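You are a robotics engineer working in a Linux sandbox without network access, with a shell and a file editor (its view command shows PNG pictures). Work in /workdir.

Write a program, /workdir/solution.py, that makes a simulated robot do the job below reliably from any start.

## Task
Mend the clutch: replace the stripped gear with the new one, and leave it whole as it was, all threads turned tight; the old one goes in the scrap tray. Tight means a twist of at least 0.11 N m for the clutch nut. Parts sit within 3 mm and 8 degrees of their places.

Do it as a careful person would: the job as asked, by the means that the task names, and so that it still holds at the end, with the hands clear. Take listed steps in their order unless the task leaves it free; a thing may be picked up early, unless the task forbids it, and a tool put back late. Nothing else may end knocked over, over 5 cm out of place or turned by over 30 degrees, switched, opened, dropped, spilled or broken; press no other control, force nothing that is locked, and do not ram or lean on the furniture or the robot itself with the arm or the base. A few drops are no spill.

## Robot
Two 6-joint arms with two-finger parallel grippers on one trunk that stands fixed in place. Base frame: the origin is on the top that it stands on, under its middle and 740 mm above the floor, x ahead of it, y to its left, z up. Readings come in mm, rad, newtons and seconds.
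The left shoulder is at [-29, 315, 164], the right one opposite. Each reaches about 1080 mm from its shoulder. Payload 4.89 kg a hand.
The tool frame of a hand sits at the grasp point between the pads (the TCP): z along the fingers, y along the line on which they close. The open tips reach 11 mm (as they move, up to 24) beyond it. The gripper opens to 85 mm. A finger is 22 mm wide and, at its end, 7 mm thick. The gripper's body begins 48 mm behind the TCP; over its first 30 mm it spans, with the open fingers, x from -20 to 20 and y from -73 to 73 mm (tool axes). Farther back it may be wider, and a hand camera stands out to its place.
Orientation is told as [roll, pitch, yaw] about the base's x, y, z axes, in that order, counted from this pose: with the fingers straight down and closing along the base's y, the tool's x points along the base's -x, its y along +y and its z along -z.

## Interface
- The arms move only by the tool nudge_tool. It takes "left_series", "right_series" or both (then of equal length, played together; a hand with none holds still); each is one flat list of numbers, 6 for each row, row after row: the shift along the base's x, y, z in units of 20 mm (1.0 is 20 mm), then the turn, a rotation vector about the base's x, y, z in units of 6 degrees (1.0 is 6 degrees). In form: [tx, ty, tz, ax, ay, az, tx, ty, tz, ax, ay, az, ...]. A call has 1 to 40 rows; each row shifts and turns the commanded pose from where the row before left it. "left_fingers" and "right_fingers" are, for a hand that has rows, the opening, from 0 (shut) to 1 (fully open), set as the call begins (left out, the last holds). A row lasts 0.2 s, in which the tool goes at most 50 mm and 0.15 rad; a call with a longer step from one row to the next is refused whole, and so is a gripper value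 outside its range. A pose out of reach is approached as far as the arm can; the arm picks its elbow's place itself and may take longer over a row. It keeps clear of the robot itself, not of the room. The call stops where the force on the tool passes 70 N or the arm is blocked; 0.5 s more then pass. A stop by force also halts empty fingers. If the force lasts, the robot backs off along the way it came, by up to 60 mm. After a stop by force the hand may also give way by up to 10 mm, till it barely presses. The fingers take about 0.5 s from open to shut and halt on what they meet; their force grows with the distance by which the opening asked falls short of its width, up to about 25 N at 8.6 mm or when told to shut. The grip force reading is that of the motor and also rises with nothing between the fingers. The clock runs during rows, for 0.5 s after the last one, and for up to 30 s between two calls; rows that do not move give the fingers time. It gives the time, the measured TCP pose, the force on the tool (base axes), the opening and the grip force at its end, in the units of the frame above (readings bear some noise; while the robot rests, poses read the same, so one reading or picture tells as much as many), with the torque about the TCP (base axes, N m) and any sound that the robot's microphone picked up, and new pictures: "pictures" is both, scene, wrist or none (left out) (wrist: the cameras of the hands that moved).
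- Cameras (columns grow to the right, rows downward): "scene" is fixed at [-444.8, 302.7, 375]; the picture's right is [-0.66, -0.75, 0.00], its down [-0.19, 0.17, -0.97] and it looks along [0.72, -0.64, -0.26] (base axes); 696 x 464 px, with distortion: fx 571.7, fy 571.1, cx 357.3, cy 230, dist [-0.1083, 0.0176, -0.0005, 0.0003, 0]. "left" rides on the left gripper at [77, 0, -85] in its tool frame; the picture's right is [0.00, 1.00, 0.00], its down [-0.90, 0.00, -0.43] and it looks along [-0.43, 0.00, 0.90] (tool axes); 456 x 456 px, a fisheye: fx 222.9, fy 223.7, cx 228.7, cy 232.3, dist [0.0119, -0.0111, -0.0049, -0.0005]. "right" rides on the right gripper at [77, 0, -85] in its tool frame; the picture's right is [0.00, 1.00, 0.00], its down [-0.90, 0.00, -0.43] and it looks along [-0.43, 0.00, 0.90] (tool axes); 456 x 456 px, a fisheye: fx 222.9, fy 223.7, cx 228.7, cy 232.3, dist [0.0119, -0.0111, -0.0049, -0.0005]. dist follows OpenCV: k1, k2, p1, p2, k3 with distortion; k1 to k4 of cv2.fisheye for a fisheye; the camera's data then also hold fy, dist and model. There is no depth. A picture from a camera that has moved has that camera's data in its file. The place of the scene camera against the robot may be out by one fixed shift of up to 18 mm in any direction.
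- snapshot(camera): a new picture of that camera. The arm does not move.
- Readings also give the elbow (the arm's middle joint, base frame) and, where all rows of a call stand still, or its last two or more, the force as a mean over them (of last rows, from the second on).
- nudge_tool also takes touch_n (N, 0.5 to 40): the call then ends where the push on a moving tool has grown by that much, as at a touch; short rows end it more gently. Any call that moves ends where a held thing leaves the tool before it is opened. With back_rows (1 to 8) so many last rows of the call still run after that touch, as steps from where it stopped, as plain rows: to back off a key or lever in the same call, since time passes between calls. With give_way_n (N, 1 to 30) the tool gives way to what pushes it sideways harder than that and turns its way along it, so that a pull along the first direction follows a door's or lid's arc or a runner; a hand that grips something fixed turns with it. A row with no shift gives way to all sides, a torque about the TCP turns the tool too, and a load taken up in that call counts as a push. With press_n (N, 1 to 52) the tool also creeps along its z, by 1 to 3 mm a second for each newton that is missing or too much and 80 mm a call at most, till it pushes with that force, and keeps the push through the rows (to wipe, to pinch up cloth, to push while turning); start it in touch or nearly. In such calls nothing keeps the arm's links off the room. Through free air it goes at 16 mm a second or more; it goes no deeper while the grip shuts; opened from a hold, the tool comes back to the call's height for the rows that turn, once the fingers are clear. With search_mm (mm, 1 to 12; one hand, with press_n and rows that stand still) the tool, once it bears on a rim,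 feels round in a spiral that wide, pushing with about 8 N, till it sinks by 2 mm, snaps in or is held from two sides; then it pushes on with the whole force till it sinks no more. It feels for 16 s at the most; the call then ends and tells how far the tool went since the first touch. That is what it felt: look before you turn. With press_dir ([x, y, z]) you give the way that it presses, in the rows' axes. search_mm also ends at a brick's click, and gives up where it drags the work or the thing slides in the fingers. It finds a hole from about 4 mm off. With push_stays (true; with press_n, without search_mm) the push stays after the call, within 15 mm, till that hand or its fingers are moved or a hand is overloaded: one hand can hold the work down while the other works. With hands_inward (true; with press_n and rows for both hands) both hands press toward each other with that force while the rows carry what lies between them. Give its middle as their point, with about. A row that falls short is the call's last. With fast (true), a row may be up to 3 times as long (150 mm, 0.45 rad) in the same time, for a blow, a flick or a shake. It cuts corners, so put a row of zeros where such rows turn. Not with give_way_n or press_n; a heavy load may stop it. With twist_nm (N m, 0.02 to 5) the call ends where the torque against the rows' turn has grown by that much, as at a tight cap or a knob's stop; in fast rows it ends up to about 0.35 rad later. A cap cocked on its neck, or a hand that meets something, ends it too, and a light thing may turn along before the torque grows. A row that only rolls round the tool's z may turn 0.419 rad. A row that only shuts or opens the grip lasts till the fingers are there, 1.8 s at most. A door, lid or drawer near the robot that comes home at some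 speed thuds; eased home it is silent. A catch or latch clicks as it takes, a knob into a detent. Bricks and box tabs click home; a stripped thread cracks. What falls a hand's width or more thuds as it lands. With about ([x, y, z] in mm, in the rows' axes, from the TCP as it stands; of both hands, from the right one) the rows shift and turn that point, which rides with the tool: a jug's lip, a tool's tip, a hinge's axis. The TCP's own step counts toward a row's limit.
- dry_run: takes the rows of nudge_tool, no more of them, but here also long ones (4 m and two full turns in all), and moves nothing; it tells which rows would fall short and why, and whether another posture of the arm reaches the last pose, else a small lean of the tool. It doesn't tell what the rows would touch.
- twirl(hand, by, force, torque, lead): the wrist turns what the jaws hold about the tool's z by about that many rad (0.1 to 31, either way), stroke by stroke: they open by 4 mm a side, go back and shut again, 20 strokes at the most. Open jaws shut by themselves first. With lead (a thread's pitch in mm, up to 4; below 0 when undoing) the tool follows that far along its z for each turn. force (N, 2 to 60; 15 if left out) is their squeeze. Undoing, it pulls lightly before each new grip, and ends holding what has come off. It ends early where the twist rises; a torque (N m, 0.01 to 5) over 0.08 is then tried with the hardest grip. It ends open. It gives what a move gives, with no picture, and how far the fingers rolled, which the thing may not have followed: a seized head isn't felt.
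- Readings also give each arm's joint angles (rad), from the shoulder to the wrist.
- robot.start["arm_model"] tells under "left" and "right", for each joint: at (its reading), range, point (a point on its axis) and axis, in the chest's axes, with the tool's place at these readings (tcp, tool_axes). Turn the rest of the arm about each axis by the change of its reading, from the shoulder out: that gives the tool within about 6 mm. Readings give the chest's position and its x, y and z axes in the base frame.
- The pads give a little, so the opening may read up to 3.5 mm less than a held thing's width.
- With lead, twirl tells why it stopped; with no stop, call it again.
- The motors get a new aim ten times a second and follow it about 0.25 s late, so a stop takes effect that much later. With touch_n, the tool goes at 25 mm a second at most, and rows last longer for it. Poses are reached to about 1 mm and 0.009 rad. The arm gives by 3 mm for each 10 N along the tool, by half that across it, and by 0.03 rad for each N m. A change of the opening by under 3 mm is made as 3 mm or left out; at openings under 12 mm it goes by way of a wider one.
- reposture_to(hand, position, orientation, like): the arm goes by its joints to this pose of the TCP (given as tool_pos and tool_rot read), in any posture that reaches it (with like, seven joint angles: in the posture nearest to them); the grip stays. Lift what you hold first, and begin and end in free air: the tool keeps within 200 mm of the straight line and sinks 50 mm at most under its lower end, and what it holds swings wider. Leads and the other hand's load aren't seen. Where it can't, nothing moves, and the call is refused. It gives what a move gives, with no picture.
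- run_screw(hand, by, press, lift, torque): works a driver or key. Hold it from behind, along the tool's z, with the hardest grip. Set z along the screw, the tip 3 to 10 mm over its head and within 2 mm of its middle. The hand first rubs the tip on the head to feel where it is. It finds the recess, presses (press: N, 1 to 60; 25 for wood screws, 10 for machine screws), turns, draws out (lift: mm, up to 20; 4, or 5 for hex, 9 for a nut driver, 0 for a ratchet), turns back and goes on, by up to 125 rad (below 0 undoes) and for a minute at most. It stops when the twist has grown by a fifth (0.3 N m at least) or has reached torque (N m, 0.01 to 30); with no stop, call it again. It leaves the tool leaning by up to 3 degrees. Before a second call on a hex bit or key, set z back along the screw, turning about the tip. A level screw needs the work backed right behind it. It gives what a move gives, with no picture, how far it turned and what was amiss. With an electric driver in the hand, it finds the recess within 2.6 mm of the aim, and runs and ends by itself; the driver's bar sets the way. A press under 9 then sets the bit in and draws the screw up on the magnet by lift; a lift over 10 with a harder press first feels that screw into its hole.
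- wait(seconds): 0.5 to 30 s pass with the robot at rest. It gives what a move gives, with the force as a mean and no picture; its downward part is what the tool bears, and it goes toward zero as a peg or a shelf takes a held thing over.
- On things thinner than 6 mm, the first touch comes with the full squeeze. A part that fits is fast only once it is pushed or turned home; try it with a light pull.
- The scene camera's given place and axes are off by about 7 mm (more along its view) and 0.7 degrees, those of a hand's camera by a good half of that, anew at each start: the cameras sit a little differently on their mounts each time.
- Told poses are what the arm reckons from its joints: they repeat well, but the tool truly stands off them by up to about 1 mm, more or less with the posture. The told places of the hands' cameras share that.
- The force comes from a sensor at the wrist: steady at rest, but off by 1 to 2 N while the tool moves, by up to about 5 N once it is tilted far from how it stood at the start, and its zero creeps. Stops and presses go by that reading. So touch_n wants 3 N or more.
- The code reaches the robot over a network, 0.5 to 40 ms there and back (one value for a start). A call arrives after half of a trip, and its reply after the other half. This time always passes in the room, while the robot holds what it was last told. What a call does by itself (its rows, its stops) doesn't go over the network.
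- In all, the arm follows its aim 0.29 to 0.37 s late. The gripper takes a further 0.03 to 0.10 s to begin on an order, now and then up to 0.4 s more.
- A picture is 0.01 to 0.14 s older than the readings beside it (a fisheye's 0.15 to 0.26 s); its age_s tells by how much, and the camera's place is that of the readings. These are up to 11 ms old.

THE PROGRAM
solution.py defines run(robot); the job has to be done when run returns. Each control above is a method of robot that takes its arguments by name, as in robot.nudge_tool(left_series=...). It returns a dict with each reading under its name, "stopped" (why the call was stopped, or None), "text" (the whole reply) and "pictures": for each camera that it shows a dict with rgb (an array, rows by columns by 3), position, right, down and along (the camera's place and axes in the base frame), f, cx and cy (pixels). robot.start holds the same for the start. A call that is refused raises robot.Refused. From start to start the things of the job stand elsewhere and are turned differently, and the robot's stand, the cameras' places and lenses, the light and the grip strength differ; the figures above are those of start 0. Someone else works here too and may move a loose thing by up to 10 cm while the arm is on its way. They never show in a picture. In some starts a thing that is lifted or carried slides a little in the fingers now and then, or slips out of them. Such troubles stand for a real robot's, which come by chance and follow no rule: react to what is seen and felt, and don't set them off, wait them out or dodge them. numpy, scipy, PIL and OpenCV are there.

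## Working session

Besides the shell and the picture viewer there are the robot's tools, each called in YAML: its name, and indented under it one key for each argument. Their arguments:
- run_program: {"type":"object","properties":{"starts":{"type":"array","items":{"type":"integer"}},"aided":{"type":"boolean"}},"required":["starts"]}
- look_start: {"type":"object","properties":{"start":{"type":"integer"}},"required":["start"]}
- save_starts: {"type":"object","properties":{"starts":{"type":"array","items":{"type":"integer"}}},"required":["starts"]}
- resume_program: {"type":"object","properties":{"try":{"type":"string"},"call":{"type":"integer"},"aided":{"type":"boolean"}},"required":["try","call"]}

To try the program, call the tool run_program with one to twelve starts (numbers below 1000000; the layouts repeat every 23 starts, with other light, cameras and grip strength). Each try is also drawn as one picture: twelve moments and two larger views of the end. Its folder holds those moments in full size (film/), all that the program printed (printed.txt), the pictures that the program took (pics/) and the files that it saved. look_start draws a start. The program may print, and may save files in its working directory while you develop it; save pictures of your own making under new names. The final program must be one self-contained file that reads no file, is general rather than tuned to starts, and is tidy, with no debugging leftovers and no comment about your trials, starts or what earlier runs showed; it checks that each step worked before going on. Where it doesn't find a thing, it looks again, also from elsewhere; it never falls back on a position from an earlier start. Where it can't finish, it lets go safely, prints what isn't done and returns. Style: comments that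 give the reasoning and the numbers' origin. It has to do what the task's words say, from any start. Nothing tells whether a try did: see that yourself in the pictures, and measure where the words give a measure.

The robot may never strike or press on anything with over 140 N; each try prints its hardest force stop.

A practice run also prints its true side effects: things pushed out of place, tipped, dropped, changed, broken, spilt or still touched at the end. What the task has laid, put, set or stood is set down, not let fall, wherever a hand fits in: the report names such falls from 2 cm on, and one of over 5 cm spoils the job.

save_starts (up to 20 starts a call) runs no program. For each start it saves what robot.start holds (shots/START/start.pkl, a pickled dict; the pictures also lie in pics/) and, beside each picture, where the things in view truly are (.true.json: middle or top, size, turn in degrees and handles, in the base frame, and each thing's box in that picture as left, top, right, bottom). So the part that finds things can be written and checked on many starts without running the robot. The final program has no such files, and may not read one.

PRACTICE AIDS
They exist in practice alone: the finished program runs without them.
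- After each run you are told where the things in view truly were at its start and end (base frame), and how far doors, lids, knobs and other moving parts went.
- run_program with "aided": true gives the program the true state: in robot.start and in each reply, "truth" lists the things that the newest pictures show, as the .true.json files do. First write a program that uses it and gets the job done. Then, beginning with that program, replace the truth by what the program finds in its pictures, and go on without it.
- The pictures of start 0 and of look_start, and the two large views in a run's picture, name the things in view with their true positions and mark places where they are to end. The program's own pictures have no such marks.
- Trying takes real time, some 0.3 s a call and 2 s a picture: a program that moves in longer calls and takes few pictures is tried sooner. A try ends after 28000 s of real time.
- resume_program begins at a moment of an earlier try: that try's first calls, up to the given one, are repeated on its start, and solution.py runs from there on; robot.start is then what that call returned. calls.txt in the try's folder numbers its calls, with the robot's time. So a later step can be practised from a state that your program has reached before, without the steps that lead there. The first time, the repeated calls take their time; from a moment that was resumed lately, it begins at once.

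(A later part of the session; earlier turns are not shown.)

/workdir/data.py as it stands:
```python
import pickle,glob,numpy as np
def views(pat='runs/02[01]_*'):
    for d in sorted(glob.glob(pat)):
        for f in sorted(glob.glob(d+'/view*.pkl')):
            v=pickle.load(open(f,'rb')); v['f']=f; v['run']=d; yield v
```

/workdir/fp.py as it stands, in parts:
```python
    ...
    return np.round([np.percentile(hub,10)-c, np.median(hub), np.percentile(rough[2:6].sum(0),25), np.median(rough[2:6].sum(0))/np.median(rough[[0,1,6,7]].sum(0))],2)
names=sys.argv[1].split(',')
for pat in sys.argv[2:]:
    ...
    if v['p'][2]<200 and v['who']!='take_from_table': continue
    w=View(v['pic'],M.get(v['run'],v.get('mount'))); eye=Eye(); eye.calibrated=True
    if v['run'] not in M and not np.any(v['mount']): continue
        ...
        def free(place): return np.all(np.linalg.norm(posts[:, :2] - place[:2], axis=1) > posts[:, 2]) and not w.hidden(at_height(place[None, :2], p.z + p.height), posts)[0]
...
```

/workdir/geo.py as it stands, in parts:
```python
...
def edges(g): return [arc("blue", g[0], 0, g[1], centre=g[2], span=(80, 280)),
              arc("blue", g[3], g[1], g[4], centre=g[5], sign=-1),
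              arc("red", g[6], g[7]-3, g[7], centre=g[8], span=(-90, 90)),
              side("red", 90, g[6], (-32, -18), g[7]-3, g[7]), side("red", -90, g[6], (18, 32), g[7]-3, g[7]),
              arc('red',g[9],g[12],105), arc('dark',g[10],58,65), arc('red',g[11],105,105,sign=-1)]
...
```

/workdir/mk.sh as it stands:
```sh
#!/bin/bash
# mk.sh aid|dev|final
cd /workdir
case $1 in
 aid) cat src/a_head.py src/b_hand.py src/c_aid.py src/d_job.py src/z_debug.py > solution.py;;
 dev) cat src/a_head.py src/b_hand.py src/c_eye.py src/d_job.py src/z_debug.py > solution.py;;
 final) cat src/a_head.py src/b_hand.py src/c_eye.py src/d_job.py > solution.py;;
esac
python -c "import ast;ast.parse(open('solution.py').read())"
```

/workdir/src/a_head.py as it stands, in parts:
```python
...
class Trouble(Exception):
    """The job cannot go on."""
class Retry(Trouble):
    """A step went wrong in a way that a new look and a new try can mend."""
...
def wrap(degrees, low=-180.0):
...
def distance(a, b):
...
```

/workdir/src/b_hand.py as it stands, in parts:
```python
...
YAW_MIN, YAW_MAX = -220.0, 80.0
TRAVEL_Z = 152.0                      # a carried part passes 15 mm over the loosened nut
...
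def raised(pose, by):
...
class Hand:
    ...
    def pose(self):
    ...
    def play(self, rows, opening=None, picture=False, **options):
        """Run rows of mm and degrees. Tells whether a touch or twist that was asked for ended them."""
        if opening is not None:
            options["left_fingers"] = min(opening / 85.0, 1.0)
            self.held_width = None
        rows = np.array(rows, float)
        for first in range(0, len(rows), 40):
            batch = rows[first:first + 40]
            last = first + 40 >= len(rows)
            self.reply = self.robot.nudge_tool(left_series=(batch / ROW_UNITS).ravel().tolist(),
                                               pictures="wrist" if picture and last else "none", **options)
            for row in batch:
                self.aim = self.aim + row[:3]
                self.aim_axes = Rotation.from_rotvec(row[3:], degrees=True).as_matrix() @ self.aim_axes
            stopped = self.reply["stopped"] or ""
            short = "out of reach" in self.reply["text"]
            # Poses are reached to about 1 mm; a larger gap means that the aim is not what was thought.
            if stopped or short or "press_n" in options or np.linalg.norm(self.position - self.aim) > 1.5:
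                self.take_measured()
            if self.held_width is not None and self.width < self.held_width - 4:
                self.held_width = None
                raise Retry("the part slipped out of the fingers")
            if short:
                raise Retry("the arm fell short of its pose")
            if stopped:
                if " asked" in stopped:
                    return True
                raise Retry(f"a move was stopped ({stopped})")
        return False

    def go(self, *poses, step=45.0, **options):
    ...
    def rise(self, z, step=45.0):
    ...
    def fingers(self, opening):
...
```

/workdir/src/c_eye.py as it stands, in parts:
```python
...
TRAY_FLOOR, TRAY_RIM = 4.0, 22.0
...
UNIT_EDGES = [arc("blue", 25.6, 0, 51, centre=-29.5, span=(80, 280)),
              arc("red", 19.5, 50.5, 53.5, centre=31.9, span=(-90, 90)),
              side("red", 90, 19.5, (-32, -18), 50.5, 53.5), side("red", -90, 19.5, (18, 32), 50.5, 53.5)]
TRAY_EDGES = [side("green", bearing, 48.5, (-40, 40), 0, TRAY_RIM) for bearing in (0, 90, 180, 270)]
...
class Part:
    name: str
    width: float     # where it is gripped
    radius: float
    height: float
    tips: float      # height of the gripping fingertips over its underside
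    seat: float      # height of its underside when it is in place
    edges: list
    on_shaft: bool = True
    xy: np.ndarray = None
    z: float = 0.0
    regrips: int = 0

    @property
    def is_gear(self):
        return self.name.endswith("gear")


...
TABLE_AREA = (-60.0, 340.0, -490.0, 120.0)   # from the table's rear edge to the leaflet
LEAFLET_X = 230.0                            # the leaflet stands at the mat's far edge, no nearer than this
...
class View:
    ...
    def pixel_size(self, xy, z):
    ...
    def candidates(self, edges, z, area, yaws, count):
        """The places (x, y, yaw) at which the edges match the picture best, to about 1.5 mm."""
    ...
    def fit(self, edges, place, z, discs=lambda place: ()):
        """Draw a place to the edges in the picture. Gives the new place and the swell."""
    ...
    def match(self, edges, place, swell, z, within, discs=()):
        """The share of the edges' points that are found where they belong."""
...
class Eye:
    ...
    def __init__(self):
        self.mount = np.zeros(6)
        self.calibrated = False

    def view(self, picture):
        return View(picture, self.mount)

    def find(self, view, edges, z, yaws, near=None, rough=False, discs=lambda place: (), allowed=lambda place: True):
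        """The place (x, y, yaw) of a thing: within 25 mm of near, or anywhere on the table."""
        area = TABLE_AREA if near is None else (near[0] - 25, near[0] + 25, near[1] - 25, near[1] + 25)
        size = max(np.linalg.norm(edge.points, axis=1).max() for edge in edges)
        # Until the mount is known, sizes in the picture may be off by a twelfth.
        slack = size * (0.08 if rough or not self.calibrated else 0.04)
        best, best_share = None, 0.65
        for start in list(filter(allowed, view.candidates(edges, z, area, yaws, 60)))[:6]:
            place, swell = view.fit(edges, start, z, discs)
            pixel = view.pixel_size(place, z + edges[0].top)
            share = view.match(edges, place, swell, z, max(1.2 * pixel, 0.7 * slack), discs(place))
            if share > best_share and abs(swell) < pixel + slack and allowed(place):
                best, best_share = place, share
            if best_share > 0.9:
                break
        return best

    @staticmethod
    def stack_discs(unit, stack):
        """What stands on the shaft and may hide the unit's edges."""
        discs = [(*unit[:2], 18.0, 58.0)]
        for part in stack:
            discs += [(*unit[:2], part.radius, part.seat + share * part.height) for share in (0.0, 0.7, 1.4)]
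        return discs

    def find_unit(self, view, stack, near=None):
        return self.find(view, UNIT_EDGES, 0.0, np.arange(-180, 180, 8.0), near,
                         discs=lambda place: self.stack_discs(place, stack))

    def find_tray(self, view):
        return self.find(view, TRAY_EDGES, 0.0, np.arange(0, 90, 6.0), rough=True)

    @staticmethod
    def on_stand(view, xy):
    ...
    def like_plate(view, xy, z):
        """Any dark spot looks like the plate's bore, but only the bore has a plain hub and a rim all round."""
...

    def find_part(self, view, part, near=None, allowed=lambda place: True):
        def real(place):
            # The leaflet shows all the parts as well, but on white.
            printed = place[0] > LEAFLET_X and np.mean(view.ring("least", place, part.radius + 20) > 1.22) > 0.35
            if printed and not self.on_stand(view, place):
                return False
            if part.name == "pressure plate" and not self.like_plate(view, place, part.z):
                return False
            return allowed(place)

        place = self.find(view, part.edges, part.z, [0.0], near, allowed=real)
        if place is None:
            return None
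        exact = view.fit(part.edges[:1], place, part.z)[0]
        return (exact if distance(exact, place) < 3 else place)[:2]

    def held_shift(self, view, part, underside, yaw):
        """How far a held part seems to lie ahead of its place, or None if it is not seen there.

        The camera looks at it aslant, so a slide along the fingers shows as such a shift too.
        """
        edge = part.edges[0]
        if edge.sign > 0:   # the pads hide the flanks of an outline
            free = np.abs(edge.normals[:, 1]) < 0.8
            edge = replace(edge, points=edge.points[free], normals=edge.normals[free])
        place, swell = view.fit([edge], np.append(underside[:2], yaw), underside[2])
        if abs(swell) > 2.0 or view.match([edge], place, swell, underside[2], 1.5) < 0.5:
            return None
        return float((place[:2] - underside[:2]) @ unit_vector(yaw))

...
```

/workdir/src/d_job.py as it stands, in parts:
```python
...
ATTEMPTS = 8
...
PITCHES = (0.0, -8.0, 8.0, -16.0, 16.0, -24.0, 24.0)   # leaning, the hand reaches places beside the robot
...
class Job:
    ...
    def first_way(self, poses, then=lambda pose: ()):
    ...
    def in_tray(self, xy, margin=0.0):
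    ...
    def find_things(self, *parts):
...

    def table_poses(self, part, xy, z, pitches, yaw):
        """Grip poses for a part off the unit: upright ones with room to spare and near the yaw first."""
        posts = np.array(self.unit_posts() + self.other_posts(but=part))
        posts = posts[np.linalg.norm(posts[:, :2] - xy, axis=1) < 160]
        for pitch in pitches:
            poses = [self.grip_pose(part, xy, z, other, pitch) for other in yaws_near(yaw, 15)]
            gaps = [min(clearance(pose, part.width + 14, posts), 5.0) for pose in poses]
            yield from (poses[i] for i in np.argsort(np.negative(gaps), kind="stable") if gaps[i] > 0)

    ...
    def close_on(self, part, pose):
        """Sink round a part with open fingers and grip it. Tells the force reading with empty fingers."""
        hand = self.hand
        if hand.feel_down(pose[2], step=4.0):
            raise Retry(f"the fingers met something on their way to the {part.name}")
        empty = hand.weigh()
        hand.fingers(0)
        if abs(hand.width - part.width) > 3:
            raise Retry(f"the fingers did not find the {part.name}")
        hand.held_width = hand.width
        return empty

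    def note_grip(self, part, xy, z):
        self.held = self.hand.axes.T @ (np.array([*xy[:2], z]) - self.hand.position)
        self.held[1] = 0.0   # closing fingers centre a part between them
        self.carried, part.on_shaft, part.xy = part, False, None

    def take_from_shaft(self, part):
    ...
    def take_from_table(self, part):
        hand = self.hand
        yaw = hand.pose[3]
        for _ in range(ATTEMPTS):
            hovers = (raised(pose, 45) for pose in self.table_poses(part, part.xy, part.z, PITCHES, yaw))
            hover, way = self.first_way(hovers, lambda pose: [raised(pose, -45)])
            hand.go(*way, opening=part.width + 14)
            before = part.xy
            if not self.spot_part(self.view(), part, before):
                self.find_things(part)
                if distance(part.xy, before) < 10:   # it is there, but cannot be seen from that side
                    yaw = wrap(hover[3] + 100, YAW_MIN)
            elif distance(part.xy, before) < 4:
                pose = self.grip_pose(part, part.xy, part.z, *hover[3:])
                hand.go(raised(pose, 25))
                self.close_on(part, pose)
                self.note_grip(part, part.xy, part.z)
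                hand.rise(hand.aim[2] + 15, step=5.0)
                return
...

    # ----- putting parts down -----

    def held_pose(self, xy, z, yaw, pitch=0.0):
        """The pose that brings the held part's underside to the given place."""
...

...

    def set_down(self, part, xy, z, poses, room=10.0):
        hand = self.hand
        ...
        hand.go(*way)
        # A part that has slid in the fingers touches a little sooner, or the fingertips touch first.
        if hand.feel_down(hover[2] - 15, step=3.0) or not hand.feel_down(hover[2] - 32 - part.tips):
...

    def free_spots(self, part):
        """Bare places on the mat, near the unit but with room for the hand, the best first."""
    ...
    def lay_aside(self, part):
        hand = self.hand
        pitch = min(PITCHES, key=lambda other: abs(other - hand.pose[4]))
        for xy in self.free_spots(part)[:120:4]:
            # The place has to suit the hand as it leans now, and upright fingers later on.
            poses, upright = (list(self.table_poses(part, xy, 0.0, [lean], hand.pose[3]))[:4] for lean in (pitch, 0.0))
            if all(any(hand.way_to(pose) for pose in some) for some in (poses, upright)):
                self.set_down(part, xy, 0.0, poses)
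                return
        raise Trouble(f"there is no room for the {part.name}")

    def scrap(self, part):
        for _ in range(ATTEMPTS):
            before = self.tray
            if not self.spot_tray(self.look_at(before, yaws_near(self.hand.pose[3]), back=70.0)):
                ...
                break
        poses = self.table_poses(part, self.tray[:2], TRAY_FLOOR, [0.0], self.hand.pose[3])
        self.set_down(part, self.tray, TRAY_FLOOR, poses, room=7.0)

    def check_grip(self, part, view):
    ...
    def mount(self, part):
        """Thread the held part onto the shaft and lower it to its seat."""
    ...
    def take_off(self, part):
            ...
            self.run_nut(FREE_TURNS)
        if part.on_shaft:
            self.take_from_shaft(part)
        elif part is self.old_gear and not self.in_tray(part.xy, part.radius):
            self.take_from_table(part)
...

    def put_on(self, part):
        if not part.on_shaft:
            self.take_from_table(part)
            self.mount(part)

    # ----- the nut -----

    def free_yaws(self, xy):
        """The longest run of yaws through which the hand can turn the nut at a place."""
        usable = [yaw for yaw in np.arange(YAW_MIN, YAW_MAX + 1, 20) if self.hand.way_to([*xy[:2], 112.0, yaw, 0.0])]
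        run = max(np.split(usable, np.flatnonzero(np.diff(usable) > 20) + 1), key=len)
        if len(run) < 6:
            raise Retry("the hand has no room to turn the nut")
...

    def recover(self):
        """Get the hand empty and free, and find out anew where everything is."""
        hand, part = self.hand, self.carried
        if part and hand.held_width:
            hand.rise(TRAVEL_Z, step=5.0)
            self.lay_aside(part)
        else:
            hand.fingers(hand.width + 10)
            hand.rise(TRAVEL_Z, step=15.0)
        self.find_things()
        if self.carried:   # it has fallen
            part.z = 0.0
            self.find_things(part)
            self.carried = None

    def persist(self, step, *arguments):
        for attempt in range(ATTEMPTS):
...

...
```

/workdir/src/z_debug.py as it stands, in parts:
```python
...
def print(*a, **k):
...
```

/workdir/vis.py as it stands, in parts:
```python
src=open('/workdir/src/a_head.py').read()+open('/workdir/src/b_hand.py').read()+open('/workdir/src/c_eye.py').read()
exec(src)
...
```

```bash
cd /workdir && grep -h "fingers<close_on\|fingers<run_nut<.* 3 0 " runs/02[13]_*/log.txt | sed 's/.* w //' | awk '{print int($1*2+.5)/2}' | sort -n | uniq -c | tr '\n' ';'; echo
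python - <<'E'
s=open('src/c_eye.py').read()
old=s[s.index('    def find(self, view, edges'):s.index('    @staticmethod\n    def stack_discs')]
new='''    def find(self, view, edges, z, yaws, near=None, rough=False, discs=lambda place: (), allowed=lambda place: True):
        """Places (x, y, yaw) that look like a thing, the best first: within 25 mm of near, or anywhere."""
        area = TABLE_AREA if near is None else (near[0] - 25, near[0] + 25, near[1] - 25, near[1] + 25)
        size = max(np.linalg.norm(edge.points, axis=1).max() for edge in edges)
        # Until the mount is known, sizes in the picture may be off by a twelfth.
        slack = size * (0.08 if rough or not self.calibrated else 0.04)
        finds = []
        for start in list(filter(allowed, view.candidates(edges, z, area, yaws, 60)))[:6]:
            place, swell = view.fit(edges, start, z, discs)
            pixel = view.pixel_size(place, z + edges[0].top)
            share = view.match(edges, place, swell, z, max(1.2 * pixel, 0.7 * slack), discs(place))
            if share > 0.65 and abs(swell) < pixel + slack and allowed(place):
                finds.append((share, place))
            if share > 0.9 and finds and place[0] < LEAFLET_X:
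                break
        return [place for _, place in sorted(finds, key=lambda find: -min(find[0], 0.9))]

'''
s=s.replace(old,new)
s=s.replace('''        return self.find(view, UNIT_EDGES, 0.0, np.arange(-180, 180, 8.0), near,
                         discs=lambda place: self.stack_discs(place, stack))
''','''        places = self.find(view, UNIT_EDGES, 0.0, np.arange(-180, 180, 8.0), near,
                           discs=lambda place: self.stack_discs(place, stack))
        return next(iter(places), None)
''')
s=s.replace('''        return self.find(view, TRAY_EDGES, 0.0, np.arange(0, 90, 6.0), rough=True)
''','''        return next(iter(self.find(view, TRAY_EDGES, 0.0, np.arange(0, 90, 6.0), rough=True)), None)
''')
old=s[s.index('    def find_part(self, view'):s.index('    def held_shift')]
new='''    def confirmed(self, view, part, xy):
        """The leaflet shows all the parts as well, but higher up, so two sight lines disagree on a print."""
        self.sightings.append((part, view.place, xy))
        return any(other is part and distance(camera, view.place) > 70 and distance(place, xy) < 3.5
                   for other, camera, place in self.sightings)

    def find_part(self, view, part, near=None, allowed=lambda place: True):
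        def plausible(place):
            return allowed(place) and (part.name != "pressure plate" or self.like_plate(view, place, part.z))

        for place in self.find(view, part.edges, part.z, [0.0], near, allowed=plausible):
            exact = view.fit(part.edges[:1], place, part.z)[0]
            xy = (exact if distance(exact, place) < 3 else place)[:2]
            expected = near is not None and distance(xy, near) < 6
            if xy[0] < LEAFLET_X or expected or self.on_stand(view, xy) or self.confirmed(view, part, xy):
                return xy
        return None

'''
s=s.replace(old,new)
s=s.replace('''        self.calibrated = False

''','''        self.calibrated = False
        self.sightings = []

''',1)
open('src/c_eye.py','w').write(s)

s=open('src/b_hand.py').read()
s=s.replace("self.width < self.held_width - 4:","self.width < self.held_width - 2:")
open('src/b_hand.py','w').write(s)

s=open('src/d_job.py').read()
s=s.replace('''        hand.fingers(0)
        if abs(hand.width - part.width) > 3:
            raise Retry(f"the fingers did not find the {part.name}")
''','''        # 9 mm short of the width is the full squeeze. Should the part slip out, the 6 mm shaft stays free.
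        hand.fingers(max(part.width - 9, 7.5))
        if abs(hand.width - part.width) > 2:
            part.on_shaft = part.on_shaft and hand.width > part.width
            raise Retry(f"the fingers did not find the {part.name}")
''')
s=s.replace('''        yaw = hand.pose[3]
        for _ in range(ATTEMPTS):
            hovers = (raised(pose, 45) for pose in self.table_poses(part, part.xy, part.z, PITCHES, yaw))
''','''        yaw = self.table_yaw(part.xy)
        for _ in range(ATTEMPTS):
            hovers = (raised(pose, 45) for pose in self.table_poses(part, part.xy, part.z, PITCHES, yaw))
''')
s=s.replace('''                if distance(part.xy, before) < 10:   # it is there, but cannot be seen from that side
                    yaw = wrap(hover[3] + 100, YAW_MIN)
''','''                unseen = distance(part.xy, before) < 10   # it is there, but not to be seen from that side
                yaw = wrap(hover[3] + 100, YAW_MIN) if unseen else self.table_yaw(part.xy)
''')
s=s.replace('''    def table_poses(self''','''    def table_yaw(self, xy):
        """Near the leaflet, the hand turns its flat back to it. Elsewhere it stays as it is."""
        return 0.0 if xy[0] > LEAFLET_X - 30 else self.hand.pose[3]

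    def table_poses(self''')
s=s.replace('''    # ----- putting parts down -----
''','''    def locate(self, part):
        if part.xy is None:
            part.z = 0.0
            self.find_things(part)

    def fetch(self, part):
        if part.on_shaft:
            self.take_from_shaft(part)
        else:
            self.locate(part)
            self.take_from_table(part)

    # ----- putting parts down -----
''')
old=s[s.index('    def set_down(self'):s.index('        # A part that has slid in the fingers touches')]
new='''    def way_down(self, xy, z, poses):
        hovers = (self.held_pose(xy, z + 25, *pose[3:]) for pose in poses)
        return self.first_way(hovers, lambda pose: [raised(pose, -27)])[1]

    def set_down(self, part, xy, z, way, room=10.0):
        hand, hover = self.hand, way[-1]
        hand.go(*way)
'''
s=s.replace(old,new)
old=s[s.index('            # The place has to suit the hand as it leans now'):s.index('        raise Trouble(f"there is no room for')]
new='''            # The place has to suit the hand as it leans now, and upright fingers later on.
            poses, upright = (list(self.table_poses(part, xy, 0.0, [lean], self.table_yaw(xy)))[:4] for lean in (pitch, 0.0))
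            try:
                self.first_way(raised(pose, -3) for pose in upright)
                way = self.way_down(xy, 0.0, poses)
            except Retry:
                continue
            self.set_down(part, xy, 0.0, way)
            return
'''
s=s.replace(old,new)
s=s.replace("self.free_spots(part)[:120:4]","self.free_spots(part)[::3]")
s=s.replace('''        poses = self.table_poses(part, self.tray[:2], TRAY_FLOOR, [0.0], self.hand.pose[3])
        self.set_down(part, self.tray, TRAY_FLOOR, poses, room=7.0)
''','''        poses = self.table_poses(part, self.tray[:2], TRAY_FLOOR, [0.0], self.table_yaw(self.tray))
        self.set_down(part, self.tray, TRAY_FLOOR, self.way_down(self.tray, TRAY_FLOOR, poses), room=7.0)
''')
old=s[s.index('        if part.on_shaft:\n            self.take_from_shaft(part)\n        elif'):s.index('    # ----- the nut -----')]
new='''        if not part.on_shaft:
            self.locate(part)
        if part.on_shaft or part is self.old_gear and not self.in_tray(part.xy, part.radius - 3):
            self.fetch(part)
            (self.scrap if part is self.old_gear else self.lay_aside)(part)

    def put_on(self, part):
        self.fetch(part)
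        self.mount(part)

'''
s=s.replace(old,new)
old=s[s.index('    def recover(self):'):s.index('    def persist(self')]
new='''    def recover(self):
        """Get the hand empty and free, and find out anew where the unit and the tray are."""
        hand, part = self.hand, self.carried
        if part and hand.held_width:
            hand.rise(TRAVEL_Z, step=5.0)
            self.lay_aside(part)
        else:
            if part:   # it has slipped out; over the shaft it has most likely slid back down
                self.carried, part.on_shaft = None, distance(hand.position, self.unit) < 6
            hand.fingers(hand.width + 10)
            hand.rise(TRAVEL_Z, step=15.0)
        self.find_things()

'''
s=s.replace(old,new)
open('src/d_job.py','w').write(s)
E
sed -i 's/eye=Eye(); eye.calibrated=True/eye=EY.setdefault(v["run"],Eye()); eye.calibrated=True/; s/^names=sys/EY={}\nnames=sys/' fp.py
time python fp.py nut,spring,gear 'runs/021_*' 'runs/023_*' | sort | cut -c1-110 | grep -v ^true| awk '{k=$1 $2 $3; n[k]++; if(n[k]<=6)print}END{for(k in n)print k,n[k]}'
```

```text
     24 11;      2 11.5;     15 15.5;     10 16;     15 21;     28 21.5;     60 22;      4 48.5;     21 49;      3 49.5;
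FALSE clutch spring 021_start29/view014 330 [ 150. -139.] 
FALSE clutch spring 021_start45/view014 330 [ 130. -159.] 
FALSE clutch spring 021_start46/view014 330 [ 159. -130.] 
MISS  clutch nut 021_start30/view014 330 None [230.0, -250.0, 7.0]
MISS  clutch nut 021_start30/view022 71 None [230.0, -250.0, 7.0]
MISS  clutch nut 021_start33/view014 331 None [250.0, -220.0, 7.0]
MISS  clutch nut 021_start33/view022 71 None [250.0, -220.0, 7.0]
MISS  clutch nut 023_start40/view022 330 None [240.0, -230.0, 7.0]
MISS  clutch nut 023_start40/view027 72 None [240.0, -230.0, 7.0]
MISS  new gear 021_start30/view016 68 None [240.0, -330.0, 4.0]
MISS  new gear 021_start39/view007 220 None [216.0, -352.0, 17.0]
MISS  new gear 021_start45/view007 219 None [208.0, -378.0, 17.0]
MISS  stripped gear 023_start0/view026 329 None [200.0, -25.0, 8.0]
MISS  stripped gear 023_start0/view030 329 None [200.0, -25.0, 8.0]
MISS  stripped gear 023_start0/view039 329 None [200.0, -25.0, 8.0]
MISS  stripped gear 023_start0/view040 329 None [200.0, -25.0, 8.0]
MISS  stripped gear 023_start0/view041 300 None [200.0, -25.0, 8.0]
MISSstrippedgear 5
MISSnewgear 3
MISSclutchnut 6
FALSEclutchspring 3
real	0m45.799s
user	0m45.121s
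sys	0m0.908s
```

```bash
cd /workdir && python - <<'E'
s=open('src/d_job.py').read()
s=s.replace("            part.on_shaft = part.on_shaft and hand.width > part.width\n","            part.on_shaft = part.on_shaft and not part.lost\n")
s=s.replace("self.carried, part.on_shaft, part.xy = part, False, None","self.carried, part.on_shaft, part.lost, part.xy = part, False, False, None")
s=s.replace("self.carried, part.on_shaft = None, distance(hand.position, self.unit) < 6","self.carried, part.lost, part.on_shaft = None, True, distance(hand.position, self.unit) < 6")
open('src/d_job.py','w').write(s)
s=open('src/c_eye.py').read()
s=s.replace("    on_shaft: bool = True\n","    on_shaft: bool = True\n    lost: bool = False\n")
open('src/c_eye.py','w').write(s)
from vis import *
for r in (29,45,46):
    v=pickle.load(open(f'runs/021_start{r}/view014.pkl','rb')); print({k:t['centre'] for k,t in v['truth'].items() if 'clutch' in k or 'plate' in k})
E
./mk.sh dev
```

```text
{'pressure plate': [220.0, -170.0, 7.0], 'clutch nut': [150.0, -210.0, 7.0]}
{'pressure plate': [199.0, -250.0, 7.0], 'clutch nut': [110.0, -109.0, 7.0]}
{'pressure plate': [231.0, -260.0, 7.0], 'clutch nut': [190.0, -189.0, 7.0]}
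```

run_program:
  starts: [0,1,2,3,4,5,6,7,9,10,11,13]
  aided: true

```text
start 0: the program ran to its end; ended at 600 s after 557 calls; force stops 0; side effects: none; picture: runs/024_start0/film.png
truly, at the start (base frame, mm): drive unit middle [109.0, -219.0, 51.0], turned -76.0 degrees; new gear middle [155.0, -342.0, 17.0], turned -84.0 degrees; pressure plate middle [109.0, -221.0, 71.0], turned -76.0 degrees; clutch spring middle [109.0, -221.0, 85.0], turned -76.0 degrees; clutch nut middle [109.0, -221.0, 98.0], turned -76.0 degrees; stripped gear middle [109.0, -221.0, 62.0], turned -76.0 degrees; scrap tray top [200.0, -25.0, 4.0], turned -90.0 degrees; leaflet middle [382.0, -156.0, 133.0], turned -87.0 degrees; scrap tray middle [200.0, -25.0, 11.0], turned -90.0 degrees
truly, at the end (base frame, mm): drive unit middle [109.0, -218.0, 51.0], turned -74.0 degrees; new gear middle [110.0, -220.0, 61.0], turned -29.0 degrees; pressure plate middle [110.0, -220.0, 71.0], turned -55.0 degrees; clutch spring middle [110.0, -220.0, 85.0], turned -117.0 degrees; clutch nut middle [110.0, -220.0, 98.0], turned 37.0 degrees; stripped gear middle [200.0, -25.0, 8.0], turned -1.0 degrees; scrap tray top [200.0, -25.0, 4.0], turned -90.0 degrees; leaflet middle [382.0, -156.0, 133.0], turned -87.0 degrees; scrap tray middle [200.0, -25.0, 11.0], turned -90.0 degrees; gear stand middle [155.0, -342.0, 9.0], turned -84.0 degrees
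the part slipped out of the fingers; trying again
The clutch is mended.
real 393 {'drive unit': ([109.0, -218.0, 51.0], 0, -74.0), 'clutch nut': ([110.0, -220.0, 98.0], 0, 37.0)}

start 1: the program ran to its end; ended at 602 s after 548 calls; force stops 0; side effects: none; picture: runs/024_start1/film.png
truly, at the start (base frame, mm): drive unit middle [136.0, -205.0, 51.0], turned -86.0 degrees; new gear middle [161.0, -327.0, 17.0], turned -110.0 degrees; pressure plate middle [136.0, -207.0, 71.0], turned -86.0 degrees; clutch spring middle [136.0, -207.0, 85.0], turned -86.0 degrees; clutch nut middle [136.0, -207.0, 98.0], turned -86.0 degrees; stripped gear middle [136.0, -207.0, 62.0], turned -86.0 degrees; scrap tray top [150.0, -25.0, 4.0], turned -90.0 degrees; leaflet middle [329.0, -108.0, 133.0], turned -82.0 degrees; scrap tray middle [150.0, -25.0, 11.0], turned -90.0 degrees
truly, at the end (base frame, mm): drive unit middle [138.0, -205.0, 51.0], turned -93.0 degrees; new gear middle [138.0, -207.0, 61.0], turned -89.0 degrees; pressure plate middle [138.0, -207.0, 71.0], turned -19.0 degrees; clutch spring middle [138.0, -207.0, 85.0], turned -99.0 degrees; clutch nut middle [138.0, -207.0, 98.0], turned -24.0 degrees; stripped gear middle [151.0, -25.0, 8.0], turned -4.0 degrees; scrap tray top [150.0, -25.0, 4.0], turned -90.0 degrees; leaflet middle [345.0, -110.0, 133.0], turned -78.0 degrees; gear stand middle [161.0, -327.0, 9.0], turned -110.0 degrees; scrap tray middle [150.0, -25.0, 11.0], turned -90.0 degrees
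the views of the drive unit do not agree; trying again
The clutch is mended.
real 395 {'drive unit': ([138.0, -205.0, 51.0], 0, -93.0), 'clutch nut': ([138.0, -207.0, 98.0], 0, -24.0)}

start 2: the program ran to its end; ended at 522 s after 390 calls; force stops 0; side effects: none; picture: runs/024_start2/film.png
truly, at the start (base frame, mm): drive unit middle [127.0, -161.0, 51.0], turned -94.0 degrees; new gear middle [163.0, -313.0, 17.0], turned -127.0 degrees; pressure plate middle [127.0, -163.0, 71.0], turned -94.0 degrees; clutch spring middle [127.0, -163.0, 85.0], turned -94.0 degrees; clutch nut middle [127.0, -163.0, 98.0], turned -94.0 degrees; stripped gear middle [127.0, -163.0, 62.0], turned -94.0 degrees; scrap tray top [200.0, -25.0, 4.0], turned -90.0 degrees; leaflet middle [377.0, -142.0, 133.0], turned -89.0 degrees; scrap tray middle [200.0, -25.0, 11.0], turned -90.0 degrees; gear stand middle [163.0, -313.0, 9.0], turned -127.0 degrees
truly, at the end (base frame, mm): drive unit middle [128.0, -165.0, 51.0], turned -91.0 degrees; new gear middle [128.0, -167.0, 61.0], turned 137.0 degrees; pressure plate middle [128.0, -166.0, 71.0], turned -98.0 degrees; clutch nut middle [128.0, -167.0, 98.0], turned -15.0 degrees; stripped gear middle [199.0, -27.0, 8.0], turned 11.0 degrees; scrap tray top [200.0, -25.0, 4.0], turned -90.0 degrees; leaflet middle [377.0, -142.0, 133.0], turned -89.0 degrees; gear stand middle [163.0, -313.0, 9.0], turned -127.0 degrees; scrap tray middle [200.0, -25.0, 11.0], turned -90.0 degrees
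The clutch is mended.
real 343 {'drive unit': ([128.0, -165.0, 51.0], 0, -91.0), 'clutch nut': ([128.0, -167.0, 98.0], 0, -15.0)}

start 3: the program ran to its end; ended at 525 s after 409 calls; force stops 0; side effects: none; picture: runs/024_start3/film.png
truly, at the start (base frame, mm): drive unit middle [201.0, -177.0, 51.0], turned -53.0 degrees; new gear middle [150.0, -312.0, 17.0], turned -90.0 degrees; pressure plate middle [203.0, -178.0, 71.0], turned -53.0 degrees; clutch spring middle [203.0, -178.0, 85.0], turned -53.0 degrees; clutch nut middle [203.0, -178.0, 98.0], turned -53.0 degrees; stripped gear middle [203.0, -178.0, 62.0], turned -53.0 degrees; scrap tray top [59.0, -200.0, 4.0], turned 160.0 degrees; leaflet middle [376.0, -154.0, 133.0], turned -89.0 degrees
truly, at the end (base frame, mm): drive unit middle [204.0, -179.0, 51.0], turned -52.0 degrees; new gear middle [205.0, -180.0, 61.0], turned -43.0 degrees; pressure plate middle [205.0, -180.0, 71.0], turned -58.0 degrees; clutch spring middle [205.0, -180.0, 85.0], turned 7.0 degrees; clutch nut middle [205.0, -180.0, 98.0], turned 19.0 degrees; stripped gear middle [59.0, -200.0, 8.0], turned -6.0 degrees; scrap tray top [59.0, -200.0, 4.0], turned 160.0 degrees; leaflet middle [376.0, -154.0, 133.0], turned -89.0 degrees; scrap tray middle [59.0, -200.0, 11.0], turned 160.0 degrees; gear stand middle [150.0, -312.0, 9.0], turned -90.0 degrees
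The clutch is mended.
real 354 {'drive unit': ([204.0, -179.0, 51.0], 0, -52.0), 'clutch nut': ([205.0, -180.0, 98.0], 0, 19.0)}

start 4: the program ran to its end; ended at 552 s after 391 calls; force stops 0; side effects: none; picture: runs/024_start4/film.png
truly, at the start (base frame, mm): drive unit middle [252.0, -166.0, 51.0], turned -66.0 degrees; new gear middle [229.0, -344.0, 17.0], turned -69.0 degrees; pressure plate middle [253.0, -168.0, 71.0], turned -66.0 degrees; clutch spring middle [253.0, -168.0, 85.0], turned -66.0 degrees; clutch nut middle [253.0, -168.0, 98.0], turned -66.0 degrees; stripped gear middle [253.0, -168.0, 62.0], turned -66.0 degrees; scrap tray top [113.0, -177.0, 4.0], turned -58.0 degrees; leaflet middle [419.0, -182.0, 133.0], turned -91.0 degrees; gear stand middle [229.0, -344.0, 9.0], turned -69.0 degrees
truly, at the end (base frame, mm): drive unit middle [258.0, -161.0, 51.0], turned -64.0 degrees; new gear middle [259.0, -163.0, 61.0], turned -139.0 degrees; pressure plate middle [259.0, -163.0, 71.0], turned -81.0 degrees; clutch nut middle [259.0, -163.0, 98.0], turned 8.0 degrees; stripped gear middle [113.0, -177.0, 8.0], turned 4.0 degrees; scrap tray top [113.0, -177.0, 4.0], turned -58.0 degrees; leaflet middle [419.0, -182.0, 133.0], turned -91.0 degrees; scrap tray middle [113.0, -177.0, 11.0], turned -58.0 degrees; gear stand middle [229.0, -344.0, 9.0], turned -69.0 degrees
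The clutch is mended.
real 360 {'drive unit': ([258.0, -161.0, 51.0], 0, -64.0), 'clutch nut': ([259.0, -163.0, 98.0], 0, 8.0)}

start 5: the program ran to its end; ended at 523 s after 398 calls; force stops 0; side effects: none; picture: runs/024_start5/film.png
truly, at the start (base frame, mm): drive unit middle [80.0, -130.0, 51.0], turned -100.0 degrees; new gear middle [131.0, -280.0, 17.0], turned -69.0 degrees; pressure plate middle [79.0, -132.0, 71.0], turned -100.0 degrees; clutch spring middle [79.0, -132.0, 85.0], turned -100.0 degrees; clutch nut middle [79.0, -132.0, 98.0], turned -100.0 degrees; stripped gear middle [79.0, -132.0, 62.0], turned -100.0 degrees; scrap tray top [205.0, -142.0, 4.0], turned 103.0 degrees; leaflet middle [416.0, -260.0, 133.0], turned -90.0 degrees; scrap tray middle [205.0, -142.0, 11.0], turned 103.0 degrees
truly, at the end (base frame, mm): drive unit middle [81.0, -127.0, 51.0], turned -98.0 degrees; new gear middle [80.0, -129.0, 61.0], turned 172.0 degrees; pressure plate middle [80.0, -129.0, 71.0], turned -98.0 degrees; clutch nut middle [80.0, -129.0, 98.0], turned -28.0 degrees; stripped gear middle [205.0, -141.0, 8.0], turned 4.0 degrees; scrap tray top [205.0, -142.0, 4.0], turned 103.0 degrees; scrap tray middle [205.0, -142.0, 11.0], turned 103.0 degrees; leaflet middle [416.0, -260.0, 133.0], turned -90.0 degrees; gear stand middle [131.0, -279.0, 9.0], turned -69.0 degrees
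The clutch is mended.
real 339 {'drive unit': ([81.0, -127.0, 51.0], 0, -98.0), 'clutch nut': ([80.0, -129.0, 98.0], 0, -28.0)}

start 6: the program ran to its end; ended at 615 s after 428 calls; force stops 0; side effects: none; picture: runs/024_start6/film.png
truly, at the start (base frame, mm): drive unit middle [58.0, -182.0, 51.0], turned -126.0 degrees; new gear middle [192.0, -312.0, 17.0], turned -103.0 degrees; pressure plate middle [57.0, -183.0, 71.0], turned -126.0 degrees; clutch spring middle [57.0, -183.0, 85.0], turned -126.0 degrees; clutch nut middle [57.0, -183.0, 98.0], turned -126.0 degrees; stripped gear middle [57.0, -183.0, 62.0], turned -126.0 degrees; scrap tray top [200.0, -25.0, 4.0], turned -90.0 degrees; leaflet middle [395.0, -129.0, 133.0], turned -99.0 degrees; scrap tray middle [200.0, -25.0, 11.0], turned -90.0 degrees
truly, at the end (base frame, mm): drive unit middle [60.0, -184.0, 51.0], turned -121.0 degrees; new gear middle [59.0, -186.0, 61.0], turned -49.0 degrees; pressure plate middle [59.0, -186.0, 71.0], turned -151.0 degrees; clutch spring middle [59.0, -186.0, 85.0], turned -111.0 degrees; clutch nut middle [59.0, -186.0, 98.0], turned -69.0 degrees; stripped gear middle [200.0, -25.0, 8.0], turned -174.0 degrees; scrap tray top [200.0, -25.0, 4.0], turned -90.0 degrees; leaflet middle [395.0, -129.0, 133.0], turned -99.0 degrees; gear stand middle [192.0, -312.0, 9.0], turned -103.0 degrees; scrap tray middle [200.0, -25.0, 11.0], turned -90.0 degrees
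the fingers did not find the clutch spring; trying again
the clutch spring has slid in the fingers; trying again
The clutch is mended.
real 382 {'drive unit': ([60.0, -184.0, 51.0], 0, -121.0), 'clutch nut': ([59.0, -186.0, 98.0], 0, -69.0)}

start 7: the program ran to its end; ended at 542 s after 461 calls; force stops 0; side effects: none; picture: runs/024_start7/film.png
truly, at the start (base frame, mm): drive unit middle [184.0, -173.0, 51.0], turned -165.0 degrees; new gear middle [98.0, -297.0, 17.0], turned -75.0 degrees; pressure plate middle [182.0, -173.0, 71.0], turned -165.0 degrees; clutch spring middle [182.0, -173.0, 85.0], turned -165.0 degrees; clutch nut middle [182.0, -173.0, 98.0], turned -165.0 degrees; stripped gear middle [182.0, -173.0, 62.0], turned -165.0 degrees; scrap tray top [200.0, -25.0, 4.0], turned -90.0 degrees; leaflet middle [387.0, -241.0, 133.0], turned -96.0 degrees; scrap tray middle [200.0, -25.0, 11.0], turned -90.0 degrees
truly, at the end (base frame, mm): drive unit middle [183.0, -176.0, 51.0], turned -161.0 degrees; new gear middle [181.0, -176.0, 61.0], turned -106.0 degrees; pressure plate middle [182.0, -176.0, 71.0], turned -159.0 degrees; clutch spring middle [182.0, -177.0, 85.0], turned -162.0 degrees; clutch nut middle [181.0, -177.0, 98.0], turned -95.0 degrees; stripped gear middle [200.0, -25.0, 8.0], turned -175.0 degrees; scrap tray top [200.0, -25.0, 4.0], turned -90.0 degrees; leaflet middle [387.0, -241.0, 133.0], turned -96.0 degrees; scrap tray middle [200.0, -25.0, 11.0], turned -90.0 degrees; gear stand middle [96.0, -295.0, 9.0], turned -75.0 degrees
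The clutch is mended.
real 367 {'drive unit': ([183.0, -176.0, 51.0], 0, -161.0), 'clutch nut': ([181.0, -177.0, 98.0], 0, -95.0)}

start 9: the program ran to its end; ended at 567 s after 417 calls; force stops 0; side effects: none; picture: runs/024_start9/film.png
truly, at the start (base frame, mm): drive unit middle [138.0, -167.0, 51.0], turned -27.0 degrees; new gear middle [150.0, -300.0, 17.0], turned -74.0 degrees; pressure plate middle [140.0, -168.0, 71.0], turned -27.0 degrees; clutch spring middle [140.0, -168.0, 85.0], turned -27.0 degrees; clutch nut middle [140.0, -168.0, 98.0], turned -27.0 degrees; stripped gear middle [140.0, -168.0, 62.0], turned -27.0 degrees; scrap tray top [150.0, -25.0, 4.0], turned -90.0 degrees; leaflet middle [352.0, -238.0, 133.0], turned -86.0 degrees; gear stand middle [150.0, -300.0, 9.0], turned -74.0 degrees; scrap tray middle [150.0, -25.0, 11.0], turned -90.0 degrees
truly, at the end (base frame, mm): drive unit middle [139.0, -169.0, 51.0], turned -27.0 degrees; new gear middle [141.0, -170.0, 61.0], turned -106.0 degrees; pressure plate middle [141.0, -170.0, 71.0], turned -67.0 degrees; clutch nut middle [141.0, -170.0, 98.0], turned 62.0 degrees; stripped gear middle [150.0, -26.0, 8.0], turned 5.0 degrees; scrap tray top [150.0, -25.0, 4.0], turned -90.0 degrees; leaflet middle [352.0, -238.0, 133.0], turned -86.0 degrees; gear stand middle [150.0, -300.0, 9.0], turned -74.0 degrees; scrap tray middle [150.0, -25.0, 11.0], turned -90.0 degrees
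the clutch spring has slid in the fingers; trying again
The clutch is mended.
real 380 {'drive unit': ([139.0, -169.0, 51.0], 0, -27.0), 'clutch nut': ([141.0, -170.0, 98.0], 0, 62.0)}

start 10: the program ran to its end; ended at 484 s after 363 calls; force stops 0; side effects: none; picture: runs/024_start10/film.png
truly, at the start (base frame, mm): drive unit middle [162.0, -200.0, 51.0], turned -85.0 degrees; new gear middle [34.0, -288.0, 17.0], turned -60.0 degrees; pressure plate middle [163.0, -202.0, 71.0], turned -85.0 degrees; clutch spring middle [163.0, -202.0, 85.0], turned -85.0 degrees; clutch nut middle [163.0, -202.0, 98.0], turned -85.0 degrees; stripped gear middle [163.0, -202.0, 62.0], turned -85.0 degrees; scrap tray top [150.0, -25.0, 4.0], turned -90.0 degrees; leaflet middle [375.0, -140.0, 133.0], turned -84.0 degrees; scrap tray middle [150.0, -25.0, 11.0], turned -90.0 degrees
truly, at the end (base frame, mm): drive unit middle [165.0, -201.0, 51.0], turned -83.0 degrees; new gear middle [165.0, -203.0, 62.0], turned -88.0 degrees; pressure plate middle [165.0, -203.0, 72.0], turned -80.0 degrees; clutch spring middle [165.0, -203.0, 85.0], turned -92.0 degrees; clutch nut middle [69.0, -177.0, 11.0], turned -56.0 degrees; stripped gear middle [152.0, -26.0, 8.0], turned 5.0 degrees; scrap tray top [150.0, -25.0, 4.0], turned -90.0 degrees; leaflet middle [375.0, -140.0, 133.0], turned -84.0 degrees; scrap tray middle [150.0, -25.0, 11.0], turned -90.0 degrees; gear stand middle [34.0, -288.0, 9.0], turned -60.0 degrees
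the clutch nut has slid in the fingers; trying again
Stopped, as the clutch nut cannot be measured. Not done: put on the clutch nut; tighten the nut; put the unit back; see that the stripped gear is in the tray.
real 299 {'drive unit': ([165.0, -201.0, 51.0], 0, -83.0), 'clutch nut': ([69.0, -177.0, 11.0], 90, -56.0)}

start 11: the program ran to its end; ended at 519 s after 388 calls; force stops 0; side effects: none; picture: runs/024_start11/film.png
truly, at the start (base frame, mm): drive unit middle [213.0, -169.0, 51.0], turned -135.0 degrees; new gear middle [162.0, -318.0, 17.0], turned -122.0 degrees; pressure plate middle [212.0, -170.0, 71.0], turned -135.0 degrees; clutch spring middle [212.0, -170.0, 85.0], turned -135.0 degrees; clutch nut middle [212.0, -170.0, 98.0], turned -135.0 degrees; stripped gear middle [212.0, -170.0, 62.0], turned -135.0 degrees; scrap tray top [200.0, -25.0, 4.0], turned -90.0 degrees; leaflet middle [405.0, -135.0, 133.0], turned -92.0 degrees; scrap tray middle [200.0, -25.0, 11.0], turned -90.0 degrees
truly, at the end (base frame, mm): drive unit middle [215.0, -172.0, 51.0], turned -141.0 degrees; new gear middle [213.0, -173.0, 61.0], turned -88.0 degrees; pressure plate middle [213.0, -173.0, 71.0], turned -141.0 degrees; clutch spring middle [214.0, -173.0, 85.0], turned -141.0 degrees; clutch nut middle [213.0, -173.0, 98.0], turned -62.0 degrees; stripped gear middle [200.0, -25.0, 8.0], turned -174.0 degrees; scrap tray top [200.0, -25.0, 4.0], turned -90.0 degrees; leaflet middle [405.0, -135.0, 133.0], turned -92.0 degrees; gear stand middle [162.0, -318.0, 9.0], turned -122.0 degrees; scrap tray middle [200.0, -25.0, 11.0], turned -90.0 degrees
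The clutch is mended.
real 335 {'drive unit': ([215.0, -172.0, 51.0], 0, -141.0), 'clutch nut': ([213.0, -173.0, 98.0], 0, -62.0)}

start 13: the program ran to its end; ended at 531 s after 394 calls; force stops 0; side effects: none; picture: runs/024_start13/film.png
truly, at the start (base frame, mm): drive unit middle [216.0, -163.0, 51.0], turned -64.0 degrees; new gear middle [232.0, -366.0, 17.0], turned -82.0 degrees; pressure plate middle [217.0, -164.0, 71.0], turned -64.0 degrees; clutch spring middle [217.0, -164.0, 85.0], turned -64.0 degrees; clutch nut middle [217.0, -164.0, 98.0], turned -64.0 degrees; stripped gear middle [217.0, -164.0, 62.0], turned -64.0 degrees; scrap tray top [200.0, -25.0, 4.0], turned -90.0 degrees; leaflet middle [393.0, -149.0, 133.0], turned -93.0 degrees; gear stand middle [232.0, -366.0, 9.0], turned -82.0 degrees; scrap tray middle [200.0, -25.0, 11.0], turned -90.0 degrees
truly, at the end (base frame, mm): drive unit middle [216.0, -166.0, 51.0], turned -66.0 degrees; new gear middle [217.0, -168.0, 61.0], turned -152.0 degrees; pressure plate middle [217.0, -167.0, 71.0], turned -66.0 degrees; clutch spring middle [217.0, -167.0, 85.0], turned -60.0 degrees; clutch nut middle [217.0, -168.0, 98.0], turned 41.0 degrees; stripped gear middle [201.0, -27.0, 8.0], turned 4.0 degrees; scrap tray top [200.0, -25.0, 4.0], turned -90.0 degrees; leaflet middle [393.0, -149.0, 133.0], turned -93.0 degrees; scrap tray middle [200.0, -25.0, 11.0], turned -90.0 degrees; gear stand middle [232.0, -366.0, 9.0], turned -82.0 degrees
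The clutch is mended.
real 345 {'drive unit': ([216.0, -166.0, 51.0], 0, -66.0), 'clutch nut': ([217.0, -168.0, 98.0], 0, 41.0)}
```

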